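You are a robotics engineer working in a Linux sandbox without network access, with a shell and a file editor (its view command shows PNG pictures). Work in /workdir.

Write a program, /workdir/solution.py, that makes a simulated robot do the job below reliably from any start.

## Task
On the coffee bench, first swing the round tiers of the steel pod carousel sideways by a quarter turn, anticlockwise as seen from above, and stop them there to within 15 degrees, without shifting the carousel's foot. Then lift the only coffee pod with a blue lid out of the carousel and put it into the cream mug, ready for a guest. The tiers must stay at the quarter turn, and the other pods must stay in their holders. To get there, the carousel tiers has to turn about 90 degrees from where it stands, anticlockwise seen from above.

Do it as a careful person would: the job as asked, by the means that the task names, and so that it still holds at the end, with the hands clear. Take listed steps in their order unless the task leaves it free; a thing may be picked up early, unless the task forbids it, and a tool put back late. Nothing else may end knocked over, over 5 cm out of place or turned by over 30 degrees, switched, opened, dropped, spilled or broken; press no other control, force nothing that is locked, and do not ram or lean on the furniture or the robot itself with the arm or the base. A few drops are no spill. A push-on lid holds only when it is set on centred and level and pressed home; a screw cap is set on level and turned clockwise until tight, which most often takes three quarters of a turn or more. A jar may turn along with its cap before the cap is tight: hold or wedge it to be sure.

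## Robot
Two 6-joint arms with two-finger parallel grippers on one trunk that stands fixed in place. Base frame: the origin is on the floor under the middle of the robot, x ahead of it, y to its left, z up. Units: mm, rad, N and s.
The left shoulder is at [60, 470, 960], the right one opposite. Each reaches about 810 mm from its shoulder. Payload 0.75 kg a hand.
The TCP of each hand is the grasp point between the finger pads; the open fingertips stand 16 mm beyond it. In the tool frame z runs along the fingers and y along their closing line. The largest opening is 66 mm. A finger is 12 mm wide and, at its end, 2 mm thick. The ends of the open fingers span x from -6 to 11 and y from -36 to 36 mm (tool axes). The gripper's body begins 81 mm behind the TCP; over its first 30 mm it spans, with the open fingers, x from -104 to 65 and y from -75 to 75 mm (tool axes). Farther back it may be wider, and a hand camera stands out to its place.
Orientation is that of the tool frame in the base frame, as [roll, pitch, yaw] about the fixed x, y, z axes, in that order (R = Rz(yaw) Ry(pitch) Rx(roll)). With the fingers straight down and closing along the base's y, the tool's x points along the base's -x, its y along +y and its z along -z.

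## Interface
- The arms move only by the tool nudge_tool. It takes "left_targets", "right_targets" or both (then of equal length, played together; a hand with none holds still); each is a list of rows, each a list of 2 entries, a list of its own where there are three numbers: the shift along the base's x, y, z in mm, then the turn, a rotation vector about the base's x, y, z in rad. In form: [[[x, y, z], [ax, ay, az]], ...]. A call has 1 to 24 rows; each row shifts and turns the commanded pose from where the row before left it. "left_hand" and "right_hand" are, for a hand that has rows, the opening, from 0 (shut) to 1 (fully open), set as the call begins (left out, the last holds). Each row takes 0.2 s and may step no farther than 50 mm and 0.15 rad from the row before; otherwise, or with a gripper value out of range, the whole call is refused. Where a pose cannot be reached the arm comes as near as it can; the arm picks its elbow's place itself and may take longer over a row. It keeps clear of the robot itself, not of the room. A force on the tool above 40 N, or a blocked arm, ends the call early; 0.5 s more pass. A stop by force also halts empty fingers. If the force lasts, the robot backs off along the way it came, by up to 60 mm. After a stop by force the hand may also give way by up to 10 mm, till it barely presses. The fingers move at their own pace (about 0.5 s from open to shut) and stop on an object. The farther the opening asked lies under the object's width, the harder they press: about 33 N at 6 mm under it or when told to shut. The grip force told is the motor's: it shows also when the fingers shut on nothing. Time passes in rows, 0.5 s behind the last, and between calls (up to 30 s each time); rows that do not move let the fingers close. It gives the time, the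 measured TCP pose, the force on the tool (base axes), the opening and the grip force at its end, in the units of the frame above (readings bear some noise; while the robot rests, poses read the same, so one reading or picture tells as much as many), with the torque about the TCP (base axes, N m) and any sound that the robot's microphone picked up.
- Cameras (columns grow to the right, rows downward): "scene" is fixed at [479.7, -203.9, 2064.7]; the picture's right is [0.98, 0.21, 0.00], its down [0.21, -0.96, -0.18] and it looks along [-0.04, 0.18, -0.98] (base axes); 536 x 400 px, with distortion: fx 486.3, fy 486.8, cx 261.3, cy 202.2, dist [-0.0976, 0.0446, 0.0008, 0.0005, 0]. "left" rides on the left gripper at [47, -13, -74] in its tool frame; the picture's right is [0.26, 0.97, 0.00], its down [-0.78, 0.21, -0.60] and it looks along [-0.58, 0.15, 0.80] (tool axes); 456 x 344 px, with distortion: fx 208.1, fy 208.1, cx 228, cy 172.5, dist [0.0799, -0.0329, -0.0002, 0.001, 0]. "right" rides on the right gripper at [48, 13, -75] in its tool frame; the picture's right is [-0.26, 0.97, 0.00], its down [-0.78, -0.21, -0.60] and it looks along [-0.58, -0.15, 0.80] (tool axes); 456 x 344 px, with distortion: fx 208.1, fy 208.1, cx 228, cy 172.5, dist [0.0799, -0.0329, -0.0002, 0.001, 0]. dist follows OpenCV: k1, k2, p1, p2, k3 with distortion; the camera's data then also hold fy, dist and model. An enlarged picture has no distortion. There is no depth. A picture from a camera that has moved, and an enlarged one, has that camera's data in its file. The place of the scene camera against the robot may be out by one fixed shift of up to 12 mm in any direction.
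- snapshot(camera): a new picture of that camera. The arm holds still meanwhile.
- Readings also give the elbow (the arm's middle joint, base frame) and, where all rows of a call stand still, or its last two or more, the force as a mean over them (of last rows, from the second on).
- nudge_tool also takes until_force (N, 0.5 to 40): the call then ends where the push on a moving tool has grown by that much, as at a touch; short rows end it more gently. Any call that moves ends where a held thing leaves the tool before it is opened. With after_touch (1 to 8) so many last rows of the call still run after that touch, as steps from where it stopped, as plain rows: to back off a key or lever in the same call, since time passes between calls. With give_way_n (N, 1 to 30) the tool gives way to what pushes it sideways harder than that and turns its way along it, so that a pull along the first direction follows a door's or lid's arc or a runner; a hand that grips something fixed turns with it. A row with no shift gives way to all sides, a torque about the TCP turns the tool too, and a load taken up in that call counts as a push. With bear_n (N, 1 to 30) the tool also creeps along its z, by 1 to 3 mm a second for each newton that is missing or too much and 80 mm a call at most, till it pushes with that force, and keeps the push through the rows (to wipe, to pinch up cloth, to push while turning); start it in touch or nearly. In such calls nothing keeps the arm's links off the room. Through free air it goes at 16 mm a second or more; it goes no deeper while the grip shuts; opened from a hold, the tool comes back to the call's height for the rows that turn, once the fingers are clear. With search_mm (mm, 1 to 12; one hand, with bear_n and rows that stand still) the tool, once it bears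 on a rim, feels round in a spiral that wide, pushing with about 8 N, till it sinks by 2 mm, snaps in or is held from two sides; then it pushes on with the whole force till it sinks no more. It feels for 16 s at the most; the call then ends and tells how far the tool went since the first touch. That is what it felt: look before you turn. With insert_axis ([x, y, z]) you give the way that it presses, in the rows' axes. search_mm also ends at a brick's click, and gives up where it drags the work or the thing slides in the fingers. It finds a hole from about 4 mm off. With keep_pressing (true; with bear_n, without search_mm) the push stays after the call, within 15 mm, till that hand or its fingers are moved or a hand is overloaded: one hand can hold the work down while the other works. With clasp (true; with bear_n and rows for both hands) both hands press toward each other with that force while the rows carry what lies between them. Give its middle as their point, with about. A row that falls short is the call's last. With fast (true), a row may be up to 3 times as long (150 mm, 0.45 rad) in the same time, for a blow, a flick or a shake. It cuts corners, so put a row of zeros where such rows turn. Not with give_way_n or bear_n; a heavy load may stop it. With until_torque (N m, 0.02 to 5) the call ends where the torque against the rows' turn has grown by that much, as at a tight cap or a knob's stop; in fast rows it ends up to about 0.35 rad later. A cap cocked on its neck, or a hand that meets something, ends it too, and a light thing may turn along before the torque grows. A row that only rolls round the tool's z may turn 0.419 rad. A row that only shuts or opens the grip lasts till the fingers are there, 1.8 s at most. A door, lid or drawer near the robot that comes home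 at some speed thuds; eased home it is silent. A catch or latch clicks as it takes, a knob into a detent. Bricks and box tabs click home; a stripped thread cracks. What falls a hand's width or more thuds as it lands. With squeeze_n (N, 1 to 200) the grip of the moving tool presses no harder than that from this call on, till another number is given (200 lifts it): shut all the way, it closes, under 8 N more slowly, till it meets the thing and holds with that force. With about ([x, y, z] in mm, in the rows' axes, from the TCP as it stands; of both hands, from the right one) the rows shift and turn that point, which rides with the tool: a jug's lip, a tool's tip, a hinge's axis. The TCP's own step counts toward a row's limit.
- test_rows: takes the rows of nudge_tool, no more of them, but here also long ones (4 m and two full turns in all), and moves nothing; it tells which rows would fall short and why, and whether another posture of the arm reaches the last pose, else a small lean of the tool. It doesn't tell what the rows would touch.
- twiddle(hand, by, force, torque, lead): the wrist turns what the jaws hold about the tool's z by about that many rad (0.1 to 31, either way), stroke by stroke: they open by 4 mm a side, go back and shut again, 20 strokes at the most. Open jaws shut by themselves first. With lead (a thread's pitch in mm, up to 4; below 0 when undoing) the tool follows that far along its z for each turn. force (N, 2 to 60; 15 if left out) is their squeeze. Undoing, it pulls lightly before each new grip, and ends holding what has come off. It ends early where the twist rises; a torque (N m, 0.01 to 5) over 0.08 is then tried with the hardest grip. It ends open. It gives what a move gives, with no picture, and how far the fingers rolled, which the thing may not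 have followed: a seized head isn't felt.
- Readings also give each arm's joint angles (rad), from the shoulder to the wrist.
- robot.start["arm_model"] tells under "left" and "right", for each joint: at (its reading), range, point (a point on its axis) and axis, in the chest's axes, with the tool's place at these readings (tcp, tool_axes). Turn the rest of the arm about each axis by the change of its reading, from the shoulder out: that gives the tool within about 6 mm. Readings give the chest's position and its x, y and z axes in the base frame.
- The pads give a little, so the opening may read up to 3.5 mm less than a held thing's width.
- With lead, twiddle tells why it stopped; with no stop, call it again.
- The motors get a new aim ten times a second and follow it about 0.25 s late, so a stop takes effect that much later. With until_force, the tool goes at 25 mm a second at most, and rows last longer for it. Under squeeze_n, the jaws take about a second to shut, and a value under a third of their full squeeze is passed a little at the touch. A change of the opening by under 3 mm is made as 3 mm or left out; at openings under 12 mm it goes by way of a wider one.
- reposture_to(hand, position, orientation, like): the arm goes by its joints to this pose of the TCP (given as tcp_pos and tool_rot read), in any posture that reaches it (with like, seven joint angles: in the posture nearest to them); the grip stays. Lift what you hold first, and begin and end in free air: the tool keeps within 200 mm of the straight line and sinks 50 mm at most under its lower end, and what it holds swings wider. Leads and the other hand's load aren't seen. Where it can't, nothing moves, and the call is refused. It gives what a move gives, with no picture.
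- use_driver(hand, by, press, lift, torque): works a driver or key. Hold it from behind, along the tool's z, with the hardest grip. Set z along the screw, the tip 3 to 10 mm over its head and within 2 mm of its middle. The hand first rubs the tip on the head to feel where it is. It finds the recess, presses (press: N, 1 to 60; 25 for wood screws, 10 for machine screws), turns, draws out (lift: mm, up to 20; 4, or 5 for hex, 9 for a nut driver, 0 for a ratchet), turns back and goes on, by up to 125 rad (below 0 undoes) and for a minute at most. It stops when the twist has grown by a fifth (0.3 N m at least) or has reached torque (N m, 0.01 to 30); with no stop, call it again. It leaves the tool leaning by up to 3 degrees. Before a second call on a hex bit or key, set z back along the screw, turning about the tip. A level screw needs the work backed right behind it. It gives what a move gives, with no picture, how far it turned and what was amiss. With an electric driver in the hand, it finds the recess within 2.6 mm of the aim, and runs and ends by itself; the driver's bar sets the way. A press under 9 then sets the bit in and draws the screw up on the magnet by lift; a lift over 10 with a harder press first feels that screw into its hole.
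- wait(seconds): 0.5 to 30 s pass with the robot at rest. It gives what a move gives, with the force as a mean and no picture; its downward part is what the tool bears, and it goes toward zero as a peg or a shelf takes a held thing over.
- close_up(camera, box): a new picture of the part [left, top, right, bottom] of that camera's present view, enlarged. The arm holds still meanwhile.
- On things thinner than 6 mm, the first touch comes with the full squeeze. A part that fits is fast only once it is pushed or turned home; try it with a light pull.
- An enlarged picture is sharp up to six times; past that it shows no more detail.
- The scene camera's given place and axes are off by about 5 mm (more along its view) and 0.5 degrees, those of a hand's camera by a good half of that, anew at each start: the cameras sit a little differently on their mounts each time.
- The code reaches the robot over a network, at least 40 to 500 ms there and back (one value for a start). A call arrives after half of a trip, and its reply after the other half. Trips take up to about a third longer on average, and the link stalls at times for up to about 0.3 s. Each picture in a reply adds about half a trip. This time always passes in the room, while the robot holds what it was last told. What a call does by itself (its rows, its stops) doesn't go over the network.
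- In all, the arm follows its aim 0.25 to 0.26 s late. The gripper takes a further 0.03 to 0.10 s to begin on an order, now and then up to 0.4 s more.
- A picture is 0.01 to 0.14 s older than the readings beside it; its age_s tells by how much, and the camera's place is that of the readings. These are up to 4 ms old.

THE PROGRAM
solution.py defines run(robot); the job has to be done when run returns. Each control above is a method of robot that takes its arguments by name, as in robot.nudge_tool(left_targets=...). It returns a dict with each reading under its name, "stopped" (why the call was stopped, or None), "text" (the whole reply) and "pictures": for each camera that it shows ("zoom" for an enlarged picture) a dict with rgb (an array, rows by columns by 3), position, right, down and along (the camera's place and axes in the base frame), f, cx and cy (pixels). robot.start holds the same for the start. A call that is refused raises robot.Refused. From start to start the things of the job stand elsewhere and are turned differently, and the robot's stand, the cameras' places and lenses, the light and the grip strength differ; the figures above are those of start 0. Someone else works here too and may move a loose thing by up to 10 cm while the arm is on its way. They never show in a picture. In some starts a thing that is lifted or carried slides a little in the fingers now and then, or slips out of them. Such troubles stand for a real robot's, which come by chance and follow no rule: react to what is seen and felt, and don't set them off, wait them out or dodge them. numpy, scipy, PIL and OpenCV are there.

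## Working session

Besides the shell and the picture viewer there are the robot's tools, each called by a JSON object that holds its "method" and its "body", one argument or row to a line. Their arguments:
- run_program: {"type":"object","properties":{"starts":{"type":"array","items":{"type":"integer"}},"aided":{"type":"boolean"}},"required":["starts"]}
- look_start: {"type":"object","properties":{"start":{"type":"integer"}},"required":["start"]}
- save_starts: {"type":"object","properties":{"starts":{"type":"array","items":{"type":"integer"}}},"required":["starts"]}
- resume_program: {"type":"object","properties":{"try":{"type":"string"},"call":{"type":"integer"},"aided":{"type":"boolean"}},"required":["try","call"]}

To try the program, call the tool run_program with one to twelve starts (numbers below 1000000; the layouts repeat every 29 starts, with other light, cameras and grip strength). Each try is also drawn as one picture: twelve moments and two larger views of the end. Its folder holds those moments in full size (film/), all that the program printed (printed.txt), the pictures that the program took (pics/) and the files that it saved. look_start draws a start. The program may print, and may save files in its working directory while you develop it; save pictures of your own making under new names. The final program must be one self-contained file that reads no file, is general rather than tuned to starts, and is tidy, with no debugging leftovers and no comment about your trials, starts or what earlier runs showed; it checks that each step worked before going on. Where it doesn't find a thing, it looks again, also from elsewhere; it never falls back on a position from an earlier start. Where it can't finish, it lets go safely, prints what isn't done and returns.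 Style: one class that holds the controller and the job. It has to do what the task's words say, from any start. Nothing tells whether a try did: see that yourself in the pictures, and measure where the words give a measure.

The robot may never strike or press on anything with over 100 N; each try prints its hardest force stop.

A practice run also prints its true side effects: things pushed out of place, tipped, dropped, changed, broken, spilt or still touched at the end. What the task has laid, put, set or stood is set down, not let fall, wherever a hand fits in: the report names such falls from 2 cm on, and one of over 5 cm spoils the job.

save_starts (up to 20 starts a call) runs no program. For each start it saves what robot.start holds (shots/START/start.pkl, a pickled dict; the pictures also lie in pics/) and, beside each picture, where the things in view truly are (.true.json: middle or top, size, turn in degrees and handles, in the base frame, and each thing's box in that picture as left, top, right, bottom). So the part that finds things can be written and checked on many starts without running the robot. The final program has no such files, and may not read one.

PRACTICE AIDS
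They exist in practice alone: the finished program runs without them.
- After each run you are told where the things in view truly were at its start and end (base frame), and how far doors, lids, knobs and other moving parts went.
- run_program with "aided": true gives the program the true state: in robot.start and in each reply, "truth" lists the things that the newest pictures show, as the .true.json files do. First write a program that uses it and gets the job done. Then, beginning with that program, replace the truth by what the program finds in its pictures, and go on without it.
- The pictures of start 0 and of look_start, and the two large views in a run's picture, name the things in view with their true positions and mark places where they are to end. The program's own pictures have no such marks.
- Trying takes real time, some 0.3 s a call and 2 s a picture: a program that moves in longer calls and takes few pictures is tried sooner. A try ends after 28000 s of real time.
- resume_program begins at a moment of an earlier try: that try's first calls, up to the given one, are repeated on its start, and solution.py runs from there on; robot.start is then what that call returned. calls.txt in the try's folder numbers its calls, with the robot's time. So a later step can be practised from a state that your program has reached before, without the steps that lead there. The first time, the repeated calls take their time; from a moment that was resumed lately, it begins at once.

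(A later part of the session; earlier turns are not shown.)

```bash
cd /workdir && wc -l dev/*.py solution.py && cat dev/p0_head.py dev/p1_motion.py
```

```text
   38 dev/base.py
   10 dev/jl.py
   37 dev/kin.py
   65 dev/p0_head.py
  125 dev/p1_motion.py
  104 dev/p2_geom.py
  181 dev/p3_see.py
  247 dev/p4_job.py
   61 dev/tail.py
   13 dev/tile.py
   32 dev/util.py
  783 solution.py
 1696 total
"""Turn the pod carousel by a quarter turn, then put the blue-lidded pod into the mug.

Lengths are in mm and angles in degrees, except joint angles and rotation vectors (rad).
Things are placed as the scene camera has them. Each hand's camera then tells the offset and
the lean by which that arm's readings differ from this.
"""
import cv2
import numpy as np
from scipy.optimize import least_squares
from scipy.spatial.transform import Rotation

UP = np.array([0.0, 0.0, 1.0])
FLAT = np.eye(3)[:2]

# The things.
BENCH_Z = 930.0
TIER_Z = BENCH_Z + 157.0
TIER_RADIUS = 78.8
RAIL_HEIGHT = 20.0
RAIL_RADIUS = 82.4
POD_HEIGHT = 44.0
LABEL_RADIUS = 18.5
RIM_Z = BENCH_Z + 95.0
RIM_RADIUS = 37.9
RIM_ROUNDING = 1.7

# The job.
QUARTER_TURN = 91.0
POD_SQUEEZE = 10.0
RELEASE_HEIGHT = 20.0

# The robot; points of the hand are in the tool frame.
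SIDE = {"left": 1, "right": -1}
ARM_JOINTS = [0, 1, 3]
REACH = 592.0
FULL_OPENING = 66.0
FINGERTIP = np.array([0.0, 0.0, 16.0])
FINGER_EDGE = np.array([13.2, -17.2, -12.0])
PINCH = np.array([0.0, 0.0, 1.0])
WRIST = np.array([0.0, 0.0, -200.0])
HAND_CORNERS = np.array([[x, side * y, z] for side in (-1, 1)
                         for x, y, z in ((0, 60, -40), (0, 75, -81), (0, 75, -111), (65, 30, -70))], float)


class PodJob:
    """The controller and the job."""

    class Trouble(Exception):
        """A step did not work out."""

    def __init__(self, robot):
        self.robot = robot
        self.reading = robot.start
        self.chest = np.array(robot.start["chest position"], float)
        self.models = robot.start["arm_model"]
        self.lead = {arm: np.zeros(3) for arm in SIDE}
        self.lean = {arm: Rotation.identity() for arm in SIDE}
        self.offset = {arm: np.zeros(3) for arm in SIDE}
        self.mount = {}
        self.arm = "left"
        self.aim = self.pose()
        self.holding = False
        self.hub = None
        self.rim = None

    # ------------------------------------------------------------------ arm control

    def read(self, name):
        return np.array(self.reading[f"{self.arm}_{name}"], float)

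    def pose(self):
        """Place and attitude of the tool, the attitude corrected by what its camera showed."""
        return self.read("tcp_pos"), self.lean[self.arm] * Rotation.from_euler("xyz", self.read("tool_rot"))

    @staticmethod
    def attitude(heading, tilt):
        """Fingers raised from straight down by tilt, toward heading; they close along a level line."""
        return Rotation.from_euler("yz", [180 - tilt, heading], degrees=True)

    def shoulder(self, arm):
        return self.chest + self.models[arm]["point"][1]

    def stretch(self, arm, place, attitude):
        """Distance from the shoulder to the wrist."""
        return np.linalg.norm(place + (self.lean[arm].inv() * attitude).apply(WRIST) - self.shoulder(arm))

    def forearm(self, joints):
        """Place of the wrist, turn of the forearm and the wrist's Jacobian at these arm joint angles."""
        model = self.models[self.arm]
        axes = self.unit(np.array(model["axis"])[ARM_JOINTS])
        points = np.array(model["point"])[ARM_JOINTS] + self.chest
        swings = Rotation.from_rotvec(axes * (joints - np.array(model["at"])[ARM_JOINTS])[:, None]).as_matrix()
        turn, shift = np.eye(3), np.zeros(3)
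        for i, swing in enumerate(swings):
            moved = turn @ (points[i] - swing @ points[i])
            axes[i], points[i] = turn @ axes[i], turn @ points[i] + shift
            turn, shift = turn @ swing, shift + moved
        wrist = turn @ (self.chest + model["tcp"] + WRIST @ model["tool_axes"]) + shift
        return wrist, Rotation.from_matrix(turn), np.cross(axes, wrist - points).T

    def arm_joints(self, place, attitude):
        """Shoulder and elbow angles for this pose of the tool."""
        if self.stretch(self.arm, place, attitude) > REACH + 10:
            raise self.Trouble(f"the {self.arm} arm cannot reach {np.round(place)}")
        goal = place + (self.lean[self.arm].inv() * attitude).apply(WRIST)
        joints = self.read("joint angles")[ARM_JOINTS]
        for _ in range(30):
            wrist, _, jacobian = self.forearm(joints)
            if np.linalg.norm(goal - wrist) < 0.01:
                break
            step = np.linalg.solve(jacobian.T @ jacobian + 25 * np.eye(3), jacobian.T @ (goal - wrist))
            joints += np.clip(step, -0.25, 0.25)
            joints[2] = max(joints[2], 0.15)
        return joints

    def command(self, place, attitude, joints, lead):
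        """The pose to ask for so that each arm joint is aimed ahead by its lead."""
        (wrist, turn, _), (led_wrist, led_turn, _) = self.forearm(joints), self.forearm(joints + lead)
        swing = led_turn * turn.inv()
        return led_wrist + swing.apply(place - wrist), swing * self.lean[self.arm].inv() * attitude

    def send(self, rows, **options):
        """Play the rows. Tells whether all of them ran."""
        for first in range(0, len(rows), 24):
            self.reading = self.robot.nudge_tool(**{f"{self.arm}_targets": rows[first:first + 24]}, **options)
            if self.holding and self.read("grip_width") < 30:
                self.holding = False
                raise self.Trouble("the pod slipped out of the fingers")
            if self.reading["stopped"] or "out of reach" in self.reading["text"]:
                self.aim = self.pose()
                return False
        return True

    def follow(self, poses):
        """Go through the poses, one a row. Joints are aimed ahead by the play that their friction causes."""
        anchor = self.arm_joints(*self.aim)
        lead = self.lead[self.arm]
        before = self.command(*self.aim, anchor, lead)
        rows = []
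        for place, attitude in poses:
            joints = self.arm_joints(place, attitude)
            play = np.array([0.0015, 2.9e-5 * np.hypot(*(place - self.shoulder(self.arm))[:2]), 0.006])
            moving = np.abs(joints - anchor) > 0.002
            lead = np.where(moving, np.sign(joints - anchor) * play, lead)
            anchor = np.where(moving, joints, anchor)
            after = self.command(place, attitude, joints, lead)
            shift, swing = after[0] - before[0], (after[1] * before[1].inv()).as_rotvec()
            parts = 1 + int(max(np.linalg.norm(shift) / 49, np.linalg.norm(swing) / 0.14))
            rows += [[(shift / parts).tolist(), (swing / parts).tolist()]] * parts
            before = after
        self.lead[self.arm], self.aim = lead, poses[-1]
        return self.send(rows)

    def glide(self, place, attitude, speed):
        """Move the aim along a straight line; speed in mm/s."""
        start, turned = self.aim
        swing = (attitude * turned.inv()).as_rotvec()
        length = max(np.linalg.norm(place - start), 250 * np.linalg.norm(swing))
        count = max(1, int(np.ceil(length / (0.2 * speed))))
        return self.follow([(start + (place - start) * t, Rotation.from_rotvec(swing * t) * turned)
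                            for t in np.arange(1, count + 1) / count])

    def move(self, place, attitude=None, speed=100.0, within=8.0):
        """Move through free air, and correct until the readings agree."""
        attitude = self.aim[1] if attitude is None else attitude
        stops = 0
        for _ in range(4):
            self.aim = self.pose()
            stops += not self.glide(place, attitude, speed)
            miss = np.linalg.norm(self.pose()[0] - place)
            if miss <= within or stops == 2:
                break
            speed = np.clip(miss, 15, 50)
        if miss > within + 8:
            raise self.Trouble(f"the {self.arm} hand did not get to {np.round(place)}")

    def set_opening(self, width, squeeze=200.0):
        self.send([[[0, 0, 0], [0, 0, 0]]], squeeze_n=squeeze, **{f"{self.arm}_hand": width / FULL_OPENING})

    def grip(self):
        self.set_opening(0, POD_SQUEEZE)
        self.reading = self.robot.wait(seconds=0.5)
        self.holding = 30 < self.read("grip_width") < 56
        if not self.holding:
            raise self.Trouble("the fingers missed the pod")

    def release(self):
        self.holding = False
        self.set_opening(57)
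```

```bash
cd /workdir && cat dev/p2_geom.py dev/p3_see.py
```

```text
    # ------------------------------------------------------------------ picture geometry

    @staticmethod
    def lens(cam):
        matrix = np.array([[cam["f"], 0, cam["cx"]], [0, cam.get("fy", cam["f"]), cam["cy"]], [0, 0, 1.0]])
        axes = np.array([cam["right"], cam["down"], cam["along"]], float)
        return matrix, np.array(cam.get("dist", np.zeros(5)), float), axes

    def project(self, cam, points):
        matrix, (k1, k2, p1, p2, k3), axes = self.lens(cam)
        local = (np.asarray(points, float) - cam["position"]) @ axes.T
        depth = np.maximum(local[..., 2], 1.0)
        x, y = local[..., 0] / depth, local[..., 1] / depth
        r2 = np.minimum(x * x + y * y, 2.5)
        gain = 1 + r2 * (k1 + r2 * (k2 + r2 * k3))
        u = x * gain + 2 * p1 * x * y + p2 * (r2 + 2 * x * x)
        v = y * gain + p1 * (r2 + 2 * y * y) + 2 * p2 * x * y
        return np.stack([u * matrix[0, 0] + matrix[0, 2], v * matrix[1, 1] + matrix[1, 2]], -1)

    def rays(self, cam, pixels):
        matrix, dist, axes = self.lens(cam)
        flat = cv2.undistortPoints(np.asarray(pixels, float).reshape(-1, 1, 2), matrix, dist)[:, 0]
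        return np.c_[flat, np.ones(len(flat))] @ axes

    def on_plane(self, cam, pixels, z):
        rays = self.rays(cam, pixels)
        return cam["position"] + rays * ((z - cam["position"][2]) / rays[:, 2:])

    @staticmethod
    def sample(image, pixels):
        """Image values at a 2D array of pixels; NaN outside the picture."""
        return cv2.remap(image, pixels.astype(np.float32), None, cv2.INTER_LINEAR,
                         borderMode=cv2.BORDER_CONSTANT, borderValue=[np.nan] * 4)

    @staticmethod
    def level(angle):
        """Level unit vectors at these angles from the base's x."""
        angle = np.radians(angle)
        return np.stack([np.cos(angle), np.sin(angle), np.zeros_like(angle)], -1)

    @staticmethod
    def bearing(vector):
        return np.degrees(np.arctan2(vector[1], vector[0]))

    @staticmethod
    def wrap(angle):
        return (angle + 180) % 360 - 180

    @staticmethod
    def apart(one, other):
        """Level distance."""
        return np.linalg.norm((one - other)[..., :2], axis=-1)

    @staticmethod
    def unit(vector):
        return vector / np.maximum(np.linalg.norm(vector, axis=-1, keepdims=True), 1e-9)

    def ring(self, radius, z, brighter, count=48):
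        """Outline of a level circle: per sample its place, tangent and brighter side (0: either)."""
        angles = np.arange(count) * 360.0 / count
        out = self.level(angles)
        return np.stack([radius * out + z * UP, self.level(angles + 90), brighter * out], 1)

    def line(self, start, end, brighter, count=16):
        start, end = np.array(start, float), np.array(end, float)
        return np.array([[start + (end - start) * t, self.unit(end - start), brighter]
                         for t in (np.arange(count) + 0.5) / count])

    def edge_scores(self, cam, outline, places, blur, contrast):
        """How well the outline runs along the picture's edges, up to 1, at each of the places."""
        image = cv2.GaussianBlur(cam["rgb"].astype(np.float32), (0, 0), blur)
        slopes = [2.5 * blur * slope for slope in np.gradient(image, axis=(1, 0))]
        scores = []
        for some in np.array_split(places, len(places) // 2000 + 1):
            points = some[:, None] + outline[:, 0]
            pixels = self.project(cam, points)
            along = self.unit(self.project(cam, points + 0.1 * outline[:, 1]) - pixels)
            across = along[..., ::-1] * [1, -1]
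            side = np.sign(((self.project(cam, points + 0.1 * outline[:, 2]) - pixels) * across).sum(2))
            du, dv = (self.sample(slope, pixels) for slope in slopes)
            step, stray = (du * way[..., :1] + dv * way[..., 1:] for way in (across, along))
            size, stray = (np.sqrt((change ** 2).mean(2)) for change in (step, stray))
            fit = np.where(side != 0, side * step.mean(2), size - stray) / (size + 2 * stray + contrast)
            scores.append(np.nan_to_num(fit).mean(1))
        return np.concatenate(scores)

    def match(self, cam, outline, place, span, step, axes=None, contrast=20.0):
        """Shift an outline, coarse to fine, onto the picture's edges. Gives its place and score."""
        view = place - cam["position"]
        if axes is None:
            side = self.unit(np.cross(view, cam["down"]))
            axes = [side, self.unit(np.cross(view, side)), self.unit(view)]
        scale = cam["f"] / (view @ cam["along"])
        best = place[None]
        while True:
            ticks = np.meshgrid(*[np.arange(-span, span + step / 2, step)] * len(axes))
            places = (best[:, None] + np.stack(ticks, -1).reshape(-1, len(axes)) @ axes).reshape(-1, 3)
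            places = np.unique(places.round(3), axis=0)
            scores = self.edge_scores(cam, outline, places, max(0.5 * step * scale, 1.0), contrast)
            best = places[np.argsort(-scores)[:20]]
            if step < 0.3:
                return best[0], scores.max()
            span, step = step, step / 2

    # ------------------------------------------------------------------ cameras

    def look(self, name="scene"):
        return {**self.robot.snapshot(camera=name)["pictures"][name], "name": name}

    def enlarge(self, cam, place, radius):
        """A close-up that holds a ball of this radius round the place."""
        size = np.array(cam["rgb"].shape[1::-1], float)
        reach = radius * cam["f"] / ((place - cam["position"]) @ cam["along"])
        half = size / 2 * np.clip(2 * reach / size[1], 1 / 6, 0.95)
        middle = np.clip(self.project(cam, place), half, size - half)
        box = [int(round(edge)) for edge in np.r_[middle - half, middle + half]]
        near = self.robot.close_up(camera=cam["name"], box=box)["pictures"]["zoom"]
        return {**near, **{key: cam[key] for key in ("name", "position", "right", "down", "along")}}

    @staticmethod
    def moved_camera(cam, shift, turn):
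        moved = {key: turn.apply(cam[key]) for key in ("position", "right", "down", "along")}
        return {**cam, **moved, "position": moved["position"] + shift}

    def calibrate_mount(self):
        """The hand camera in the tool frame, placed by where it sees the open fingers."""
        back = Rotation.from_euler("xyz", self.read("tool_rot")).inv()
        cam = self.moved_camera(self.look(self.arm), -back.apply(self.read("tcp_pos")), back)
        half = FULL_OPENING / 2
        outline = np.vstack([edge for s in (-1, 1) for edge in (
            self.line([8.2, s * (half + 2.9), 0], [13.6, s * (half + 18.2), -30], [1, 0, 0]),
            self.line([-1.5, s * half, 0], [-17.7, s * (half + 4.5), -45], [0, -s, 0]),
            self.line([8.2, s * half, 0], [-1.5, s * half, 0], [0, -s, 0], 8))])
        tips, score = self.match(self.enlarge(cam, np.zeros(3), 45), outline, FINGERTIP, 12, 2, contrast=60)
        return {**cam, "position": cam["position"] + FINGERTIP - tips} if score > 0.22 else cam

    def hand_camera(self):
        if self.arm not in self.mount:
            self.mount[self.arm] = self.calibrate_mount()
        return self.moved_camera(self.mount[self.arm], *self.pose())

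    # ------------------------------------------------------------------ finding things from above

    @staticmethod
    def blue_patches(cam, gap):
        """A picture's blueness, and the convex outlines of its blue patches with gaps (px) bridged."""
        rgb = cv2.GaussianBlur(cam["rgb"].astype(np.float32), (0, 0), 0.8)
        blue = rgb[..., 2] - rgb[..., 0]
        patches = []
        for saturation in (0.3, 0.42, 0.22):
            mask = (blue > saturation * np.maximum(rgb[..., 2], 100)).astype(np.uint8)
            mask = cv2.morphologyEx(mask, cv2.MORPH_CLOSE, np.ones((2 * int(gap / 2) + 1,) * 2))
            contours = cv2.findContours(mask, cv2.RETR_LIST, cv2.CHAIN_APPROX_NONE)[0]
            patches += [cv2.convexHull(contour) for contour in contours if cv2.contourArea(contour, True) < -12]
        return blue, patches

    def find_label(self, cam, z):
        """Middle of the round blue label if one lies level at this height, else None."""
        best, least = None, 0.45
        for patch in self.blue_patches(cam, 4 + 8 * cam["f"] / (cam["position"][2] - z))[1]:
            hull = self.on_plane(cam, patch, z)[:, :2].astype(np.float32)
            middle, radius = cv2.minEnclosingCircle(hull)
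            misfit = abs(radius / LABEL_RADIUS - 1) + 1 - cv2.contourArea(hull) / (np.pi * radius ** 2)
            if misfit < least - 0.05:
                best, least = np.r_[middle, z], misfit
        return best

    def find_carousel(self, cam):
        """Middles of the top tier and of the blue lid on it, or None."""
        lid = self.find_label(cam, TIER_Z + POD_HEIGHT)
        if lid is None:
            return None
        hub = self.match(cam, self.ring(TIER_RADIUS, RAIL_HEIGHT / 2, -1), lid - POD_HEIGHT * UP, 64, 8, FLAT)[0]
        near = self.enlarge(cam, hub, 125)
        outline = np.vstack([self.ring(RAIL_RADIUS + wire, RAIL_HEIGHT, 0) for wire in (-1.3, 1.3)]
                            + [self.ring(TIER_RADIUS, 0, -1, 96)])
        hub, score = self.match(near, outline, hub, 12, 1, FLAT)
        lid = self.find_label(near, lid[2])
        return (hub, lid) if lid is not None and score > 0.2 and self.apart(hub, lid) < TIER_RADIUS else None

    def mug_outline(self, eye, depth):
        """The mug's rim and its sides down to depth, seen from eye; all from the rim's middle."""
        middle, along, outward = self.ring(RIM_RADIUS, -RIM_ROUNDING, 1).transpose(1, 0, 2)
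        out = RIM_ROUNDING * self.unit(np.cross(along, eye - middle))
        wall = RIM_RADIUS + RIM_ROUNDING
        edges = [np.stack([middle - out, along, out], 1),
                 np.stack([middle + out, along, 0 * out], 1)[outward @ eye < wall]]
        if np.hypot(*eye[:2]) > 0.2 * eye[2]:
            flank = np.degrees(np.arccos(min(wall / np.hypot(*eye[:2]), 1)))
            for side in wall * self.level(self.bearing(eye) + np.array([-flank, flank])):
                edges.append(self.line(side - 3 * UP, side - depth * UP, np.zeros(3)))
        return np.vstack(edges)

    def find_mug(self, cam):
        """Middle of the mug's rim, or None."""
        xs, ys = np.meshgrid(np.arange(250, 800, 4.0), np.arange(-450, 450, 4.0))
        places = np.c_[xs.ravel(), ys.ravel(), np.full(xs.size, RIM_Z)]
        band = np.vstack([self.ring(RIM_RADIUS - 3, 0, 1, 24), self.ring(RIM_RADIUS + 2, 0, -1, 24)])
        scores = self.edge_scores(cam, band, places, 0.6, 20)
        for _ in range(3):
            place = places[scores.argmax()]
            outline = self.mug_outline(cam["position"] - place, 80)
            rim, score = self.match(self.enlarge(cam, place, 80), outline, place, 8, 1, FLAT)
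            if score > 0.3:
                return rim
            scores[np.linalg.norm(places - place, axis=1) < 20] = -1
        return None

    def find_pod(self, cam):
        """Middle of the pod's lid, be it on the top tier, on the bench or in the mug; or None."""
        lid = self.find_label(cam, TIER_Z + POD_HEIGHT)
        if lid is None or self.apart(lid, self.hub) > TIER_RADIUS:
            lid = self.find_label(cam, BENCH_Z + POD_HEIGHT)
        if lid is not None:
            return self.find_label(self.enlarge(cam, lid, 80), lid[2])
        near = self.enlarge(cam, self.rim, 80)
        for patch in self.blue_patches(near, 5)[1]:
            if self.apart(self.on_plane(near, patch, RIM_Z).mean(0), self.rim) < RIM_RADIUS:
                return self.rim - POD_HEIGHT * UP
        return None

    def views(self):
        """Pictures of the bench: from above, again with the hands out of the way, then from the hand."""
        yield self.look()
        if not self.holding:
            self.use(None)
            yield self.look()

    def seek(self, finder, what):
        for cam in self.views():
            found = finder(cam)
            if found is not None:
                return found
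        raise self.Trouble(f"{what} is not to be seen")

    # ------------------------------------------------------------------ measuring things from the hand

    def fit_label(self, cam, blue, patch):
        """Middle and facing direction of a round label that has this outline, and the misfit (px)."""
        inside = cv2.fillConvexPoly(np.zeros(blue.shape, np.uint8), patch, 1)
        around = cv2.dilate(inside, np.ones((7, 7)))
        edge = (np.percentile(blue[inside > 0], 70) + np.percentile(blue[around > inside], 20)) / 2
        hull = cv2.convexHull(cv2.findNonZero(around * (blue >= edge)))
        border = cv2.findContours(cv2.fillConvexPoly(0 * inside, hull, 1), cv2.RETR_EXTERNAL,
                                  cv2.CHAIN_APPROX_NONE)[0][0][:, 0]
        rays = [self.rays(cam, border + step) for step in ([0, 0], [0.1, 0], [0, 0.1])]

        def misfit(x):
            normal, to_middle = np.r_[x[3:], 1], x[:3] - cam["position"]
            radii = [np.linalg.norm(r * ((to_middle @ normal) / (r @ normal))[:, None] - to_middle, axis=1)
                     for r in rays]
            return 0.1 * (radii[0] - LABEL_RADIUS) / (np.hypot(radii[1] - radii[0], radii[2] - radii[0]) + 1e-9)

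        first = cam["position"] + rays[0].mean(0) * LABEL_RADIUS * cam["f"] / cv2.minEnclosingCircle(patch)[1]
        fit = least_squares(misfit, np.r_[first, 0, 0], loss="soft_l1", x_scale=[1, 1, 1, 0.01, 0.01], max_nfev=60)
        return fit.x[:3], self.unit(np.r_[fit.x[3:], 1]), np.abs(fit.fun).mean()

    def sight_lid(self, lid):
        """Measure the lid from the hand and learn the arm's offset and lean. Tells whether it was seen."""
        guess = lid + self.offset[self.arm]
        cam = self.enlarge(self.hand_camera(), guess, 60)
        scale = cam["f"] / np.linalg.norm(guess - cam["position"])
        blue, patches = self.blue_patches(cam, scale)
        for patch in patches:
            if not 0.6 < cv2.minEnclosingCircle(patch)[1] / (LABEL_RADIUS * scale) < 2:
                continue
            seen, facing, misfit = self.fit_label(cam, blue, patch)
            righting, at = Rotation.from_rotvec(np.cross(facing, UP)), self.pose()[0]
            seen = at + righting.apply(seen - at)
            if misfit < 0.5 and facing[2] > 0.97 and np.linalg.norm(seen - guess) < 50:
                self.lean[self.arm] = righting * self.lean[self.arm]
                self.offset[self.arm] = seen - lid
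                return True
        return False

    def sight_mug(self, span, clarity):
        """Measure the mug's rim from the hand and learn the arm's offset. Tells whether it was seen."""
        guess = self.rim + self.offset[self.arm]
        cam = self.enlarge(self.hand_camera(), guess, 50 + span)
        seen = self.match(cam, self.mug_outline(cam["position"] - guess, 40), guess, span, span / 8, contrast=10)[0]
        seen, score = self.match(cam, self.mug_outline(cam["position"] - seen, 40), seen, 3, 1, contrast=10)
        if score > clarity:
            self.offset[self.arm] = seen - self.rim
        return score > clarity
```

```bash
cd /workdir && cat dev/p4_job.py dev/tail.py dev/mk.sh dev/sum.sh dev/util.py
```

```text
    # ------------------------------------------------------------------ planning

    def room(self, place, attitude):
        """Clearance of the hand from the bench, the mug, the tiers and the tall things that flank them."""
        corners = place + attitude.apply(HAND_CORNERS)
        x, y, z = (corners - self.hub).T
        gaps = [corners[:, 2] - BENCH_Z + 12,
                np.maximum(np.hypot(x, y) - RAIL_RADIUS - 5, z - RAIL_HEIGHT - 15),
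                np.maximum(-135 - x, 125 - y), np.maximum(-x, y + 90)]
        if place[2] < RIM_Z:
            gaps.append(np.maximum(self.apart(corners, self.rim) - 80, corners[:, 2] - RIM_Z - 15))
        return np.min(gaps)

    def plan_grip(self, arm, lid, tilt):
        """The attitude that best holds the pod at this place and just above it, and its margin (mm)."""
        options = []
        for heading in np.arange(-75, 76, 3.0):
            attitude = self.attitude(heading, tilt)
            slack = REACH - self.stretch(arm, lid + self.offset[arm] + 38 * UP, attitude)
            options.append((min(slack, self.room(lid, attitude) - 12, 25 + slack / 100), heading))
        margin, heading = max(options)
        return self.attitude(heading, tilt), margin

    def plan_carry(self, lid, goal):
        """The arm and tilt with which to take the pod from lid to goal, or None. Steep is better."""
        options = []
        for arm in SIDE:
            for tilt in range(50, 83, 4):
                margin = min(self.plan_grip(arm, place, tilt)[1] for place in (lid, goal))
                if margin > 0:
                    options.append((min(margin, 20) - 0.4 * tilt - max(tilt - 70, 0), arm, tilt))
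        return max(options)[1:] if options else None

    def plan_resting_place(self):
        """The lid's place for a pod that stands on the bench, as handy for both arms as can be."""
        places = self.hub + 130 * self.level(np.arange(180, 221, 10.0)) + (BENCH_Z + POD_HEIGHT - TIER_Z) * UP
        return max(places, key=lambda place: min(self.apart(place, self.rim) - 100,
                                                 *(self.plan_grip(arm, place, 54)[1] for arm in SIDE)))

    # ------------------------------------------------------------------ getting about

    def approach(self, thing, back, up, attitude, **options):
        """Bring the pinch point to this far before and above a thing."""
        ahead = self.level(self.bearing(attitude.apply(UP)))
        self.move(thing + self.offset[self.arm] - back * ahead + up * UP - attitude.apply(PINCH), attitude, **options)

    def stand_back(self):
        """Wait in front of the bench, out of the scene camera's way."""
        side = SIDE[self.arm]
        self.move(self.hub + [-240, 30 * side - 10, 85], self.attitude(10 - 30 * side, 60), speed=150, within=15)

    def use(self, arm):
        """Work with this arm from now on, if any. An arm that is not used waits before its shoulder."""
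        last = self.arm
        for self.arm in SIDE:
            rest = self.shoulder(self.arm) + [200, 0, 220]
            if self.arm != arm and abs(self.pose()[0][1] - rest[1]) > 80:
                self.move(rest, self.attitude(0, 20), speed=200, within=25)
        self.arm = arm or last
        self.aim = self.pose()

    # ------------------------------------------------------------------ turning the tiers

    def survey(self, lid):
        """Sight the lid from a safe distance, along a line that the carousel's pole leaves free."""
        self.set_opening(FULL_OPENING)
        self.stand_back()
        attitudes = [self.attitude(12 - 28 * SIDE[self.arm], tilt) for tilt in range(58, 79, 4)]
        for side in (197, 207, 187, 222):
            place = lid + 230 * self.level(side) + 85 * self.level(12 - 28 * SIDE[self.arm]) + 62 * UP
            handy = [attitude for attitude in attitudes if self.stretch(self.arm, place, attitude) < REACH - 5]
            if handy and abs(self.wrap(side - self.bearing(self.hub - lid))) > 26:
                self.move(place, handy[0])
                if self.sight_lid(lid):
                    return True
        return False

    def stroke_pose(self, arm, angle, height):
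        """Tool pose that holds one edge of the shut fingers this high over the top rail."""
        side = SIDE[arm]
        touch = self.hub + self.offset[arm] + RAIL_RADIUS * self.level(angle) + (RAIL_HEIGHT + height) * UP
        attitude = self.attitude(10 - 30 * side, 70) * Rotation.from_euler("z", 20 * side, degrees=True)
        return touch - attitude.apply(FINGER_EDGE * [1, side, 1]), attitude

    def stroke(self, first, sweep, height):
        """Brush along the top rail: lightly enough to take the tiers along, but not the foot."""
        self.set_opening(0)
        self.move(*self.stroke_pose(self.arm, first, 35))
        self.move(*self.stroke_pose(self.arm, first, height + 15), speed=30, within=4)
        self.aim = self.pose()
        self.glide(*self.stroke_pose(self.arm, first, height), speed=18)
        angles = first + np.linspace(0, sweep, int(abs(sweep) / 2.2) + 2)[1:]
        self.follow([self.stroke_pose(self.arm, angle, height) for angle in angles])
        self.glide(self.aim[0] + 25 * UP, self.aim[1], speed=40)

    def turn_tiers(self):
        """Stroke the tiers round, lower each time that they fail to follow. The pod shows their angle."""
        self.hub, lid = self.seek(self.find_carousel, "the carousel with the blue pod")
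        self.use(min(SIDE, key=lambda arm: self.stretch(arm, *self.stroke_pose(arm, 200, 25))))
        surveyed = goal = None
        height = -1.0
        for _ in range(14):
            angle, sweep = self.bearing(lid - self.hub), 0.0
            if surveyed is None or self.apart(surveyed, self.hub) > 8:
                surveyed = self.hub if self.survey(lid) else None
            else:
                goal = angle + QUARTER_TURN if goal is None else goal
                sweep = np.clip(self.wrap(goal - angle), -48, 48)
                if abs(sweep) < 5:
                    return
                self.stroke(224 - max(sweep, 0), sweep, height)
            self.stand_back()
            self.hub, lid = self.seek(self.find_carousel, "the carousel with the blue pod")
            if sweep and self.wrap(self.bearing(lid - self.hub) - angle) / sweep < 0.5:
                height = max(height - 3, -22)
        raise self.Trouble("the tiers do not follow the finger")

    # ------------------------------------------------------------------ moving the pod

    def gauge_mug(self, tilt):
        """The arm's offset over the mug, measured while no pod blocks the hand camera's view."""
        attitude = self.plan_grip(self.arm, self.rim + RELEASE_HEIGHT * UP, tilt)[0]
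        steeper = self.attitude(self.bearing(attitude.apply(UP)), min(tilt, 55))
        for back, up, turned, span in ((110, 65, steeper, 32), (25, 45, attitude, 14)):
            self.approach(self.rim, back, up, turned, within=6)
            if not self.sight_mug(span, 0.25):
                raise self.Trouble("the hand camera does not make out the mug")
        self.approach(self.rim, 70, 90, attitude)
        self.stand_back()
        return self.offset[self.arm]

    def pick(self, lid, tilt):
        """Pinch the pod by its flange and lift it clear."""
        attitude = self.plan_grip(self.arm, lid, tilt)[0]
        steeper = self.attitude(self.bearing(attitude.apply(UP)), min(tilt, 64))
        for back, up, turned in ((95, 58, steeper), (35, max(38, tilt - 24), attitude)):
            for farther, higher in ((0, 0), (12, 16), (30, 0)):
                self.approach(lid, back + farther, up + higher, turned, within=6)
                if self.sight_lid(lid):
                    break
            else:
                raise self.Trouble("the hand camera does not make out the pod")
        self.approach(lid, 22, 16, attitude, speed=40, within=5)
        self.approach(lid, 0, 0, attitude, speed=20, within=2.5)
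        self.grip()
        self.approach(lid, 0, 38, attitude, speed=40, within=6)

    def carry_to_front(self, tilt):
        """Take the pod to over the free strip of bench before the carousel."""
        heading = 0.5 * self.bearing(self.aim[1].apply(UP)) + 5 - 15 * SIDE[self.arm]
        self.approach(self.hub + 130 * self.level(195), 0, POD_HEIGHT + 36, self.attitude(heading, tilt))

    def set_down(self, tilt):
        """Stand the pod on the bench."""
        place = self.plan_resting_place()
        attitude = self.plan_grip(self.arm, place, min(tilt, 60))[0]
        self.approach(place, 0, 120, attitude)
        self.approach(place, 0, 25, attitude, speed=60, within=5)
        self.glide(self.aim[0] - 35 * UP, attitude, speed=20)
        self.release()
        self.approach(place, 15, 100, attitude, speed=60)

    def lower_into_mug(self, attitude):
        """Centre the pod by the mug's rim and let go of it inside. Tells whether the mug was there."""
        self.approach(self.rim, 25, 85, attitude)
        self.approach(self.rim, 0, POD_HEIGHT + 20, attitude, speed=50, within=6)
        for up, clarity in ((POD_HEIGHT + 4, 0.0), (POD_HEIGHT - 10, 0.0)):
            self.approach(self.rim, 0, up, attitude, speed=20, within=5)
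            keep = self.offset[self.arm]
            if not self.sight_mug(8, clarity):
                self.approach(self.rim, 0, POD_HEIGHT + 20, attitude, speed=40)
                return False
            self.offset[self.arm] = keep
        self.approach(self.rim, 0, RELEASE_HEIGHT, attitude, speed=20, within=3.5)
        self.release()
        self.approach(self.rim, 5, 55, attitude, speed=40)
        self.approach(self.rim, 70, 90, attitude)
        return True

    def deliver(self, tilt, offset):
        """Put the held pod into the mug, or on the bench where this arm cannot reach the mug."""
        self.carry_to_front(tilt)
        rim = self.find_mug(self.look())
        self.rim = self.rim if rim is None else rim
        for _ in range(3):
            attitude, margin = self.plan_grip(self.arm, self.rim + RELEASE_HEIGHT * UP, tilt)
            if offset is None or margin < 0:
                break
            self.offset[self.arm] = offset
            if self.lower_into_mug(attitude):
                return
            self.stand_back()
            self.rim = self.seek(self.find_mug, "the mug")
        self.set_down(tilt)

    def serve_pod(self):
        """Move the pod on from wherever it stands, until it is seen in the mug."""
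        trouble = "the pod does not get into the mug"
        for tries_left in range(5, -1, -1):
            self.rim = self.seek(self.find_mug, "the mug")
            lid = self.seek(self.find_pod, "the blue pod")
            if self.apart(lid, self.rim) < RIM_RADIUS:
                return
            direct = self.plan_carry(lid, self.rim + RELEASE_HEIGHT * UP)
            plan = direct or self.plan_carry(lid, self.plan_resting_place())
            if not plan or not tries_left:
                raise self.Trouble(trouble if plan else "the pod is out of reach")
            arm, tilt = plan
            self.use(arm)
            self.set_opening(FULL_OPENING)
            self.stand_back()
            try:
                offset = self.gauge_mug(tilt) if direct else None
                self.pick(lid, tilt)
                self.deliver(tilt, offset)
            except self.Trouble as error:
                trouble = str(error)
                print(f"Trying again: {trouble}")
                self.back_off()
            self.stand_back()

    def back_off(self):
        """Get the hand out of whatever it was at, and stand a held pod on the bench."""
        if not self.holding and self.read("grip_width") > 30:
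            self.set_opening(FULL_OPENING)
        place, attitude = self.pose()
        self.move(place + 40 * UP - 10 * self.unit(place - self.shoulder(self.arm)), attitude, speed=40)
        if self.holding:
            self.carry_to_front(60)
            self.set_down(60)

    def work(self):
        to_do = {"the quarter turn of the tiers": self.turn_tiers, "the blue pod into the mug": self.serve_pod}
        try:
            for name, step in list(to_do.items()):
                step()
                del to_do[name]
        except (self.Trouble, self.robot.Refused) as trouble:
            print(f"Not done: {' and '.join(to_do)} ({trouble})")
            try:
                self.back_off()
            except (self.Trouble, self.robot.Refused) as trouble:
                print(f"The hand is not clear ({trouble})")


def run(robot):
    PodJob(robot).work()


import pickle, traceback
np.set_printoptions(precision=1, suppress=True, linewidth=250)
LOG = open('log.txt', 'w')
def fmt(x):
    if isinstance(x, dict): return 'cam' if 'rgb' in x else '{' + ' '.join(f'{k}:{fmt(v)}' for k, v in x.items()) + '}'
    if isinstance(x, Rotation):
        z = x.apply([0, 0, 1.]); y = x.apply([0, 1., 0])
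        return 'h%.0f/t%.0f/r%.0f' % (np.degrees(np.arctan2(-y[0], y[1])), np.degrees(np.arccos(-z[2])), np.degrees(np.arcsin(y[2])))
    if isinstance(x, np.ndarray) and x.ndim == 1 and len(x) < 8: return '[' + ' '.join(('%.3f' if np.abs(x).max() <= 1.001 else '%.1f') % v for v in x) + ']'
    if isinstance(x, np.ndarray) and x.ndim: return 'arr'
    if isinstance(x, (tuple, list)): return '(' + ' '.join(fmt(v) for v in x) + ')'
    if isinstance(x, (float, np.floating, np.ndarray)): return '%.2f' % x
    return str(x)
def note(*a): print(*[fmt(x) for x in a], file=LOG, flush=True)
class Spy:
    def __init__(s, r): s._r = r; s.start = r.start; s.Refused = r.Refused; s.n = 0; s.T = {}; s.see(r.start)
    def see(s, r):
        for t in r.get('truth', []):
            n = t['name']
            if n in ('carousel tiers', 'pod carousel', 'mug') or (n == 'coffee pod' and abs(t['centre'][2] - 977) > 2):
                v = (t['centre'], t.get('now', t.get('tilt')))
                if n == 'mug': v = (np.round(np.array(t['centre']) - 19 * PodJob.level(t['yaw'])).tolist(), t['tilt'])
                if s.T.get(n) != v: s.T[n] = v; note('      TRUE', n, str(v))
    def __getattr__(s, k):
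        def f(**a):
            r = getattr(s._r, k)(**a); s.n += 1
            if k == 'nudge_tool':
                h = 'left' if 'left_targets' in a else 'right'; j = s.job
                extra = [l for l in r['text'].split('\n') if not l.startswith(('left_', 'right_', 'time', 'chest', 'left joints', 'right joints'))]
                note(f'  #{s.n} t{r["time"]:.0f}', h[0], len(a[h + '_targets']), np.array(r[h + '_tcp_pos']), 'e', r[h + '_tcp_pos'] - j.aim[0] + 1e-3, j.aim[1], 's%.0f' % j.stretch(h, *j.pose()), 'F%.0f' % np.linalg.norm(r[h + '_wrist_force']), 'w%.1f/%.0f' % (r[h + '_grip_width'], r[h + '_gripper_force']), r['stopped'] or '', *extra)
            s.see(r)
            return r
        return f
STEPS = ('stroke', 'gauge_mug', 'pick', 'deliver', 'set_down', 'back_off', 'release', 'use')
def wrap(name):
    f = getattr(PodJob, name)
    def g(self, *a, **k):
        old = self.offset[self.arm]
        if name in STEPS: note('STEP', name, *a)
        r = f(self, *a, **k)
        if name == 'match': self.last = r
        if name in ('enlarge', 'look'):
            pickle.dump(dict(cam=r, args=a[1:], pose=self.pose(), T=dict(self.robot.T), arm=self.arm, width=self.read('grip_width'), by=[x.name for x in traceback.extract_stack()[-9:] if x.name != 'g']), open(f'{self.robot.n:03d}_{name}_{r["name"]}.pkl', 'wb'))
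        elif name == 'sight_lid': note(f'#{self.robot.n}', name, '->', r, 'offset', self.offset[self.arm], 'lean', np.degrees(self.lean[self.arm].as_rotvec()))
        elif name == 'sight_mug':
            T = self.robot.T; at, att = self.pose()
            true = np.array(T['mug'][0]) + [0, 0, 48] - T['coffee pod'][0] - [0, 0, 22] + at + att.apply(PINCH) - self.rim if T and self.holding else old
            note(f'#{self.robot.n}', name, '->', r, self.last[1], 'change', self.last[0] - self.rim - old + 1e-3, *(['err', self.last[0] - self.rim - true] if T and self.holding else []))
        elif name not in STEPS: note(f'#{self.robot.n}', name, '->', r)
        return r
    setattr(PodJob, name, g)
for n in list(vars(PodJob)):
    if n.startswith(('find_', 'sight_', 'fit_', 'calibrate', 'plan_carry', 'enlarge', 'look', 'measure', 'match', 'check')) or n in STEPS: wrap(n)
PodJob.note = staticmethod(note)
def run(robot):
    spy = Spy(robot); spy.job = job = PodJob(spy)
    try: job.work()
    except Exception:
        note(traceback.format_exc()); raise
cd /workdir; cat dev/p[0-9]_*.py > solution.py; [ "$1" = final ] || cat dev/tail.py $1 >> solution.py; python3 -m py_compile solution.py
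# usage: sum.sh run pattern
for d in $(ls -d /workdir/runs/$1_start* | sort -V); do echo "== ${d##*/}"; grep -E "$2" $d/log.txt | sed 's/ *TRUE carousel tiers.*\], /T /; s/ 1087.0//; s/ 1131.0//; s/ *TRUE coffee pod/ P/; s/ *TRUE//' | cut -c1-${3:-140}; done
import json,pickle,glob,numpy as np,cv2
np.set_printoptions(precision=2,suppress=True,linewidth=200)
def build():
    return ''.join(open(f).read() for f in sorted(glob.glob('/workdir/dev/p[0-9]_*.py')))
G={};exec(build(),G);globals().update({k:v for k,v in G.items() if not k.startswith('__')})
J=PodJob.__new__(PodJob)
def load(f):
    f=f.replace('.png','')
    c={k:(np.array(v) if isinstance(v,list) else v) for k,v in json.load(open(f+'.json')).items()};c['rgb']=cv2.imread(f+'.png')[:,:,::-1].copy();return c
def start(s): return pickle.load(open(f'/workdir/shots/{s}/start.pkl','rb'))
def truth(s):
    T={}
    for t in json.load(open(f'/workdir/shots/{s}/pics/000_scene.true.json'))['things']: T.setdefault(t['name'],t)
    m=T['mug'];mug=np.array(m['centre'])-19*J.level(m['yaw']);mug[2]=1025
    return np.array(T['carousel tiers']['pivot']),np.array(T['coffee pod']['centre'])+[0,0,22],mug
def draw(c,P,im=None,col=(0,0,255),sc=1):
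    if im is None: im=cv2.resize(c['rgb'][:,:,::-1],None,fx=sc,fy=sc,interpolation=cv2.INTER_CUBIC)
    for u in J.project(c,P): cv2.circle(im,(int(round((u[0]+.5)*sc-.5)),int(round((u[1]+.5)*sc-.5))),1,col,-1)
    return im
def tile(ims,n,out='/workdir/pics/t.png'):
    H=max(i.shape[0] for i in ims);W=max(i.shape[1] for i in ims)
    o=np.zeros(((len(ims)+n-1)//n*H,n*W,3),np.uint8)
    for k,i in enumerate(ims):o[k//n*H:k//n*H+i.shape[0],k%n*W:k%n*W+i.shape[1]]=i
    cv2.imwrite(out,o)
def pk(run,by,kind='enlarge'):
    out=[]
    for f in sorted(glob.glob(f'/workdir/runs/{run}/[0-9]*_{kind}_*.pkl')):
        d=pickle.load(open(f,'rb'));d['f']=f[14:]
        if by in d['by']: out.append(d)
    return out
def bgr(c): return c['rgb'][:,:,::-1].copy()
def text(im,t): cv2.putText(im,t,(3,14),0,0.45,(0,255,255),1);return im
```

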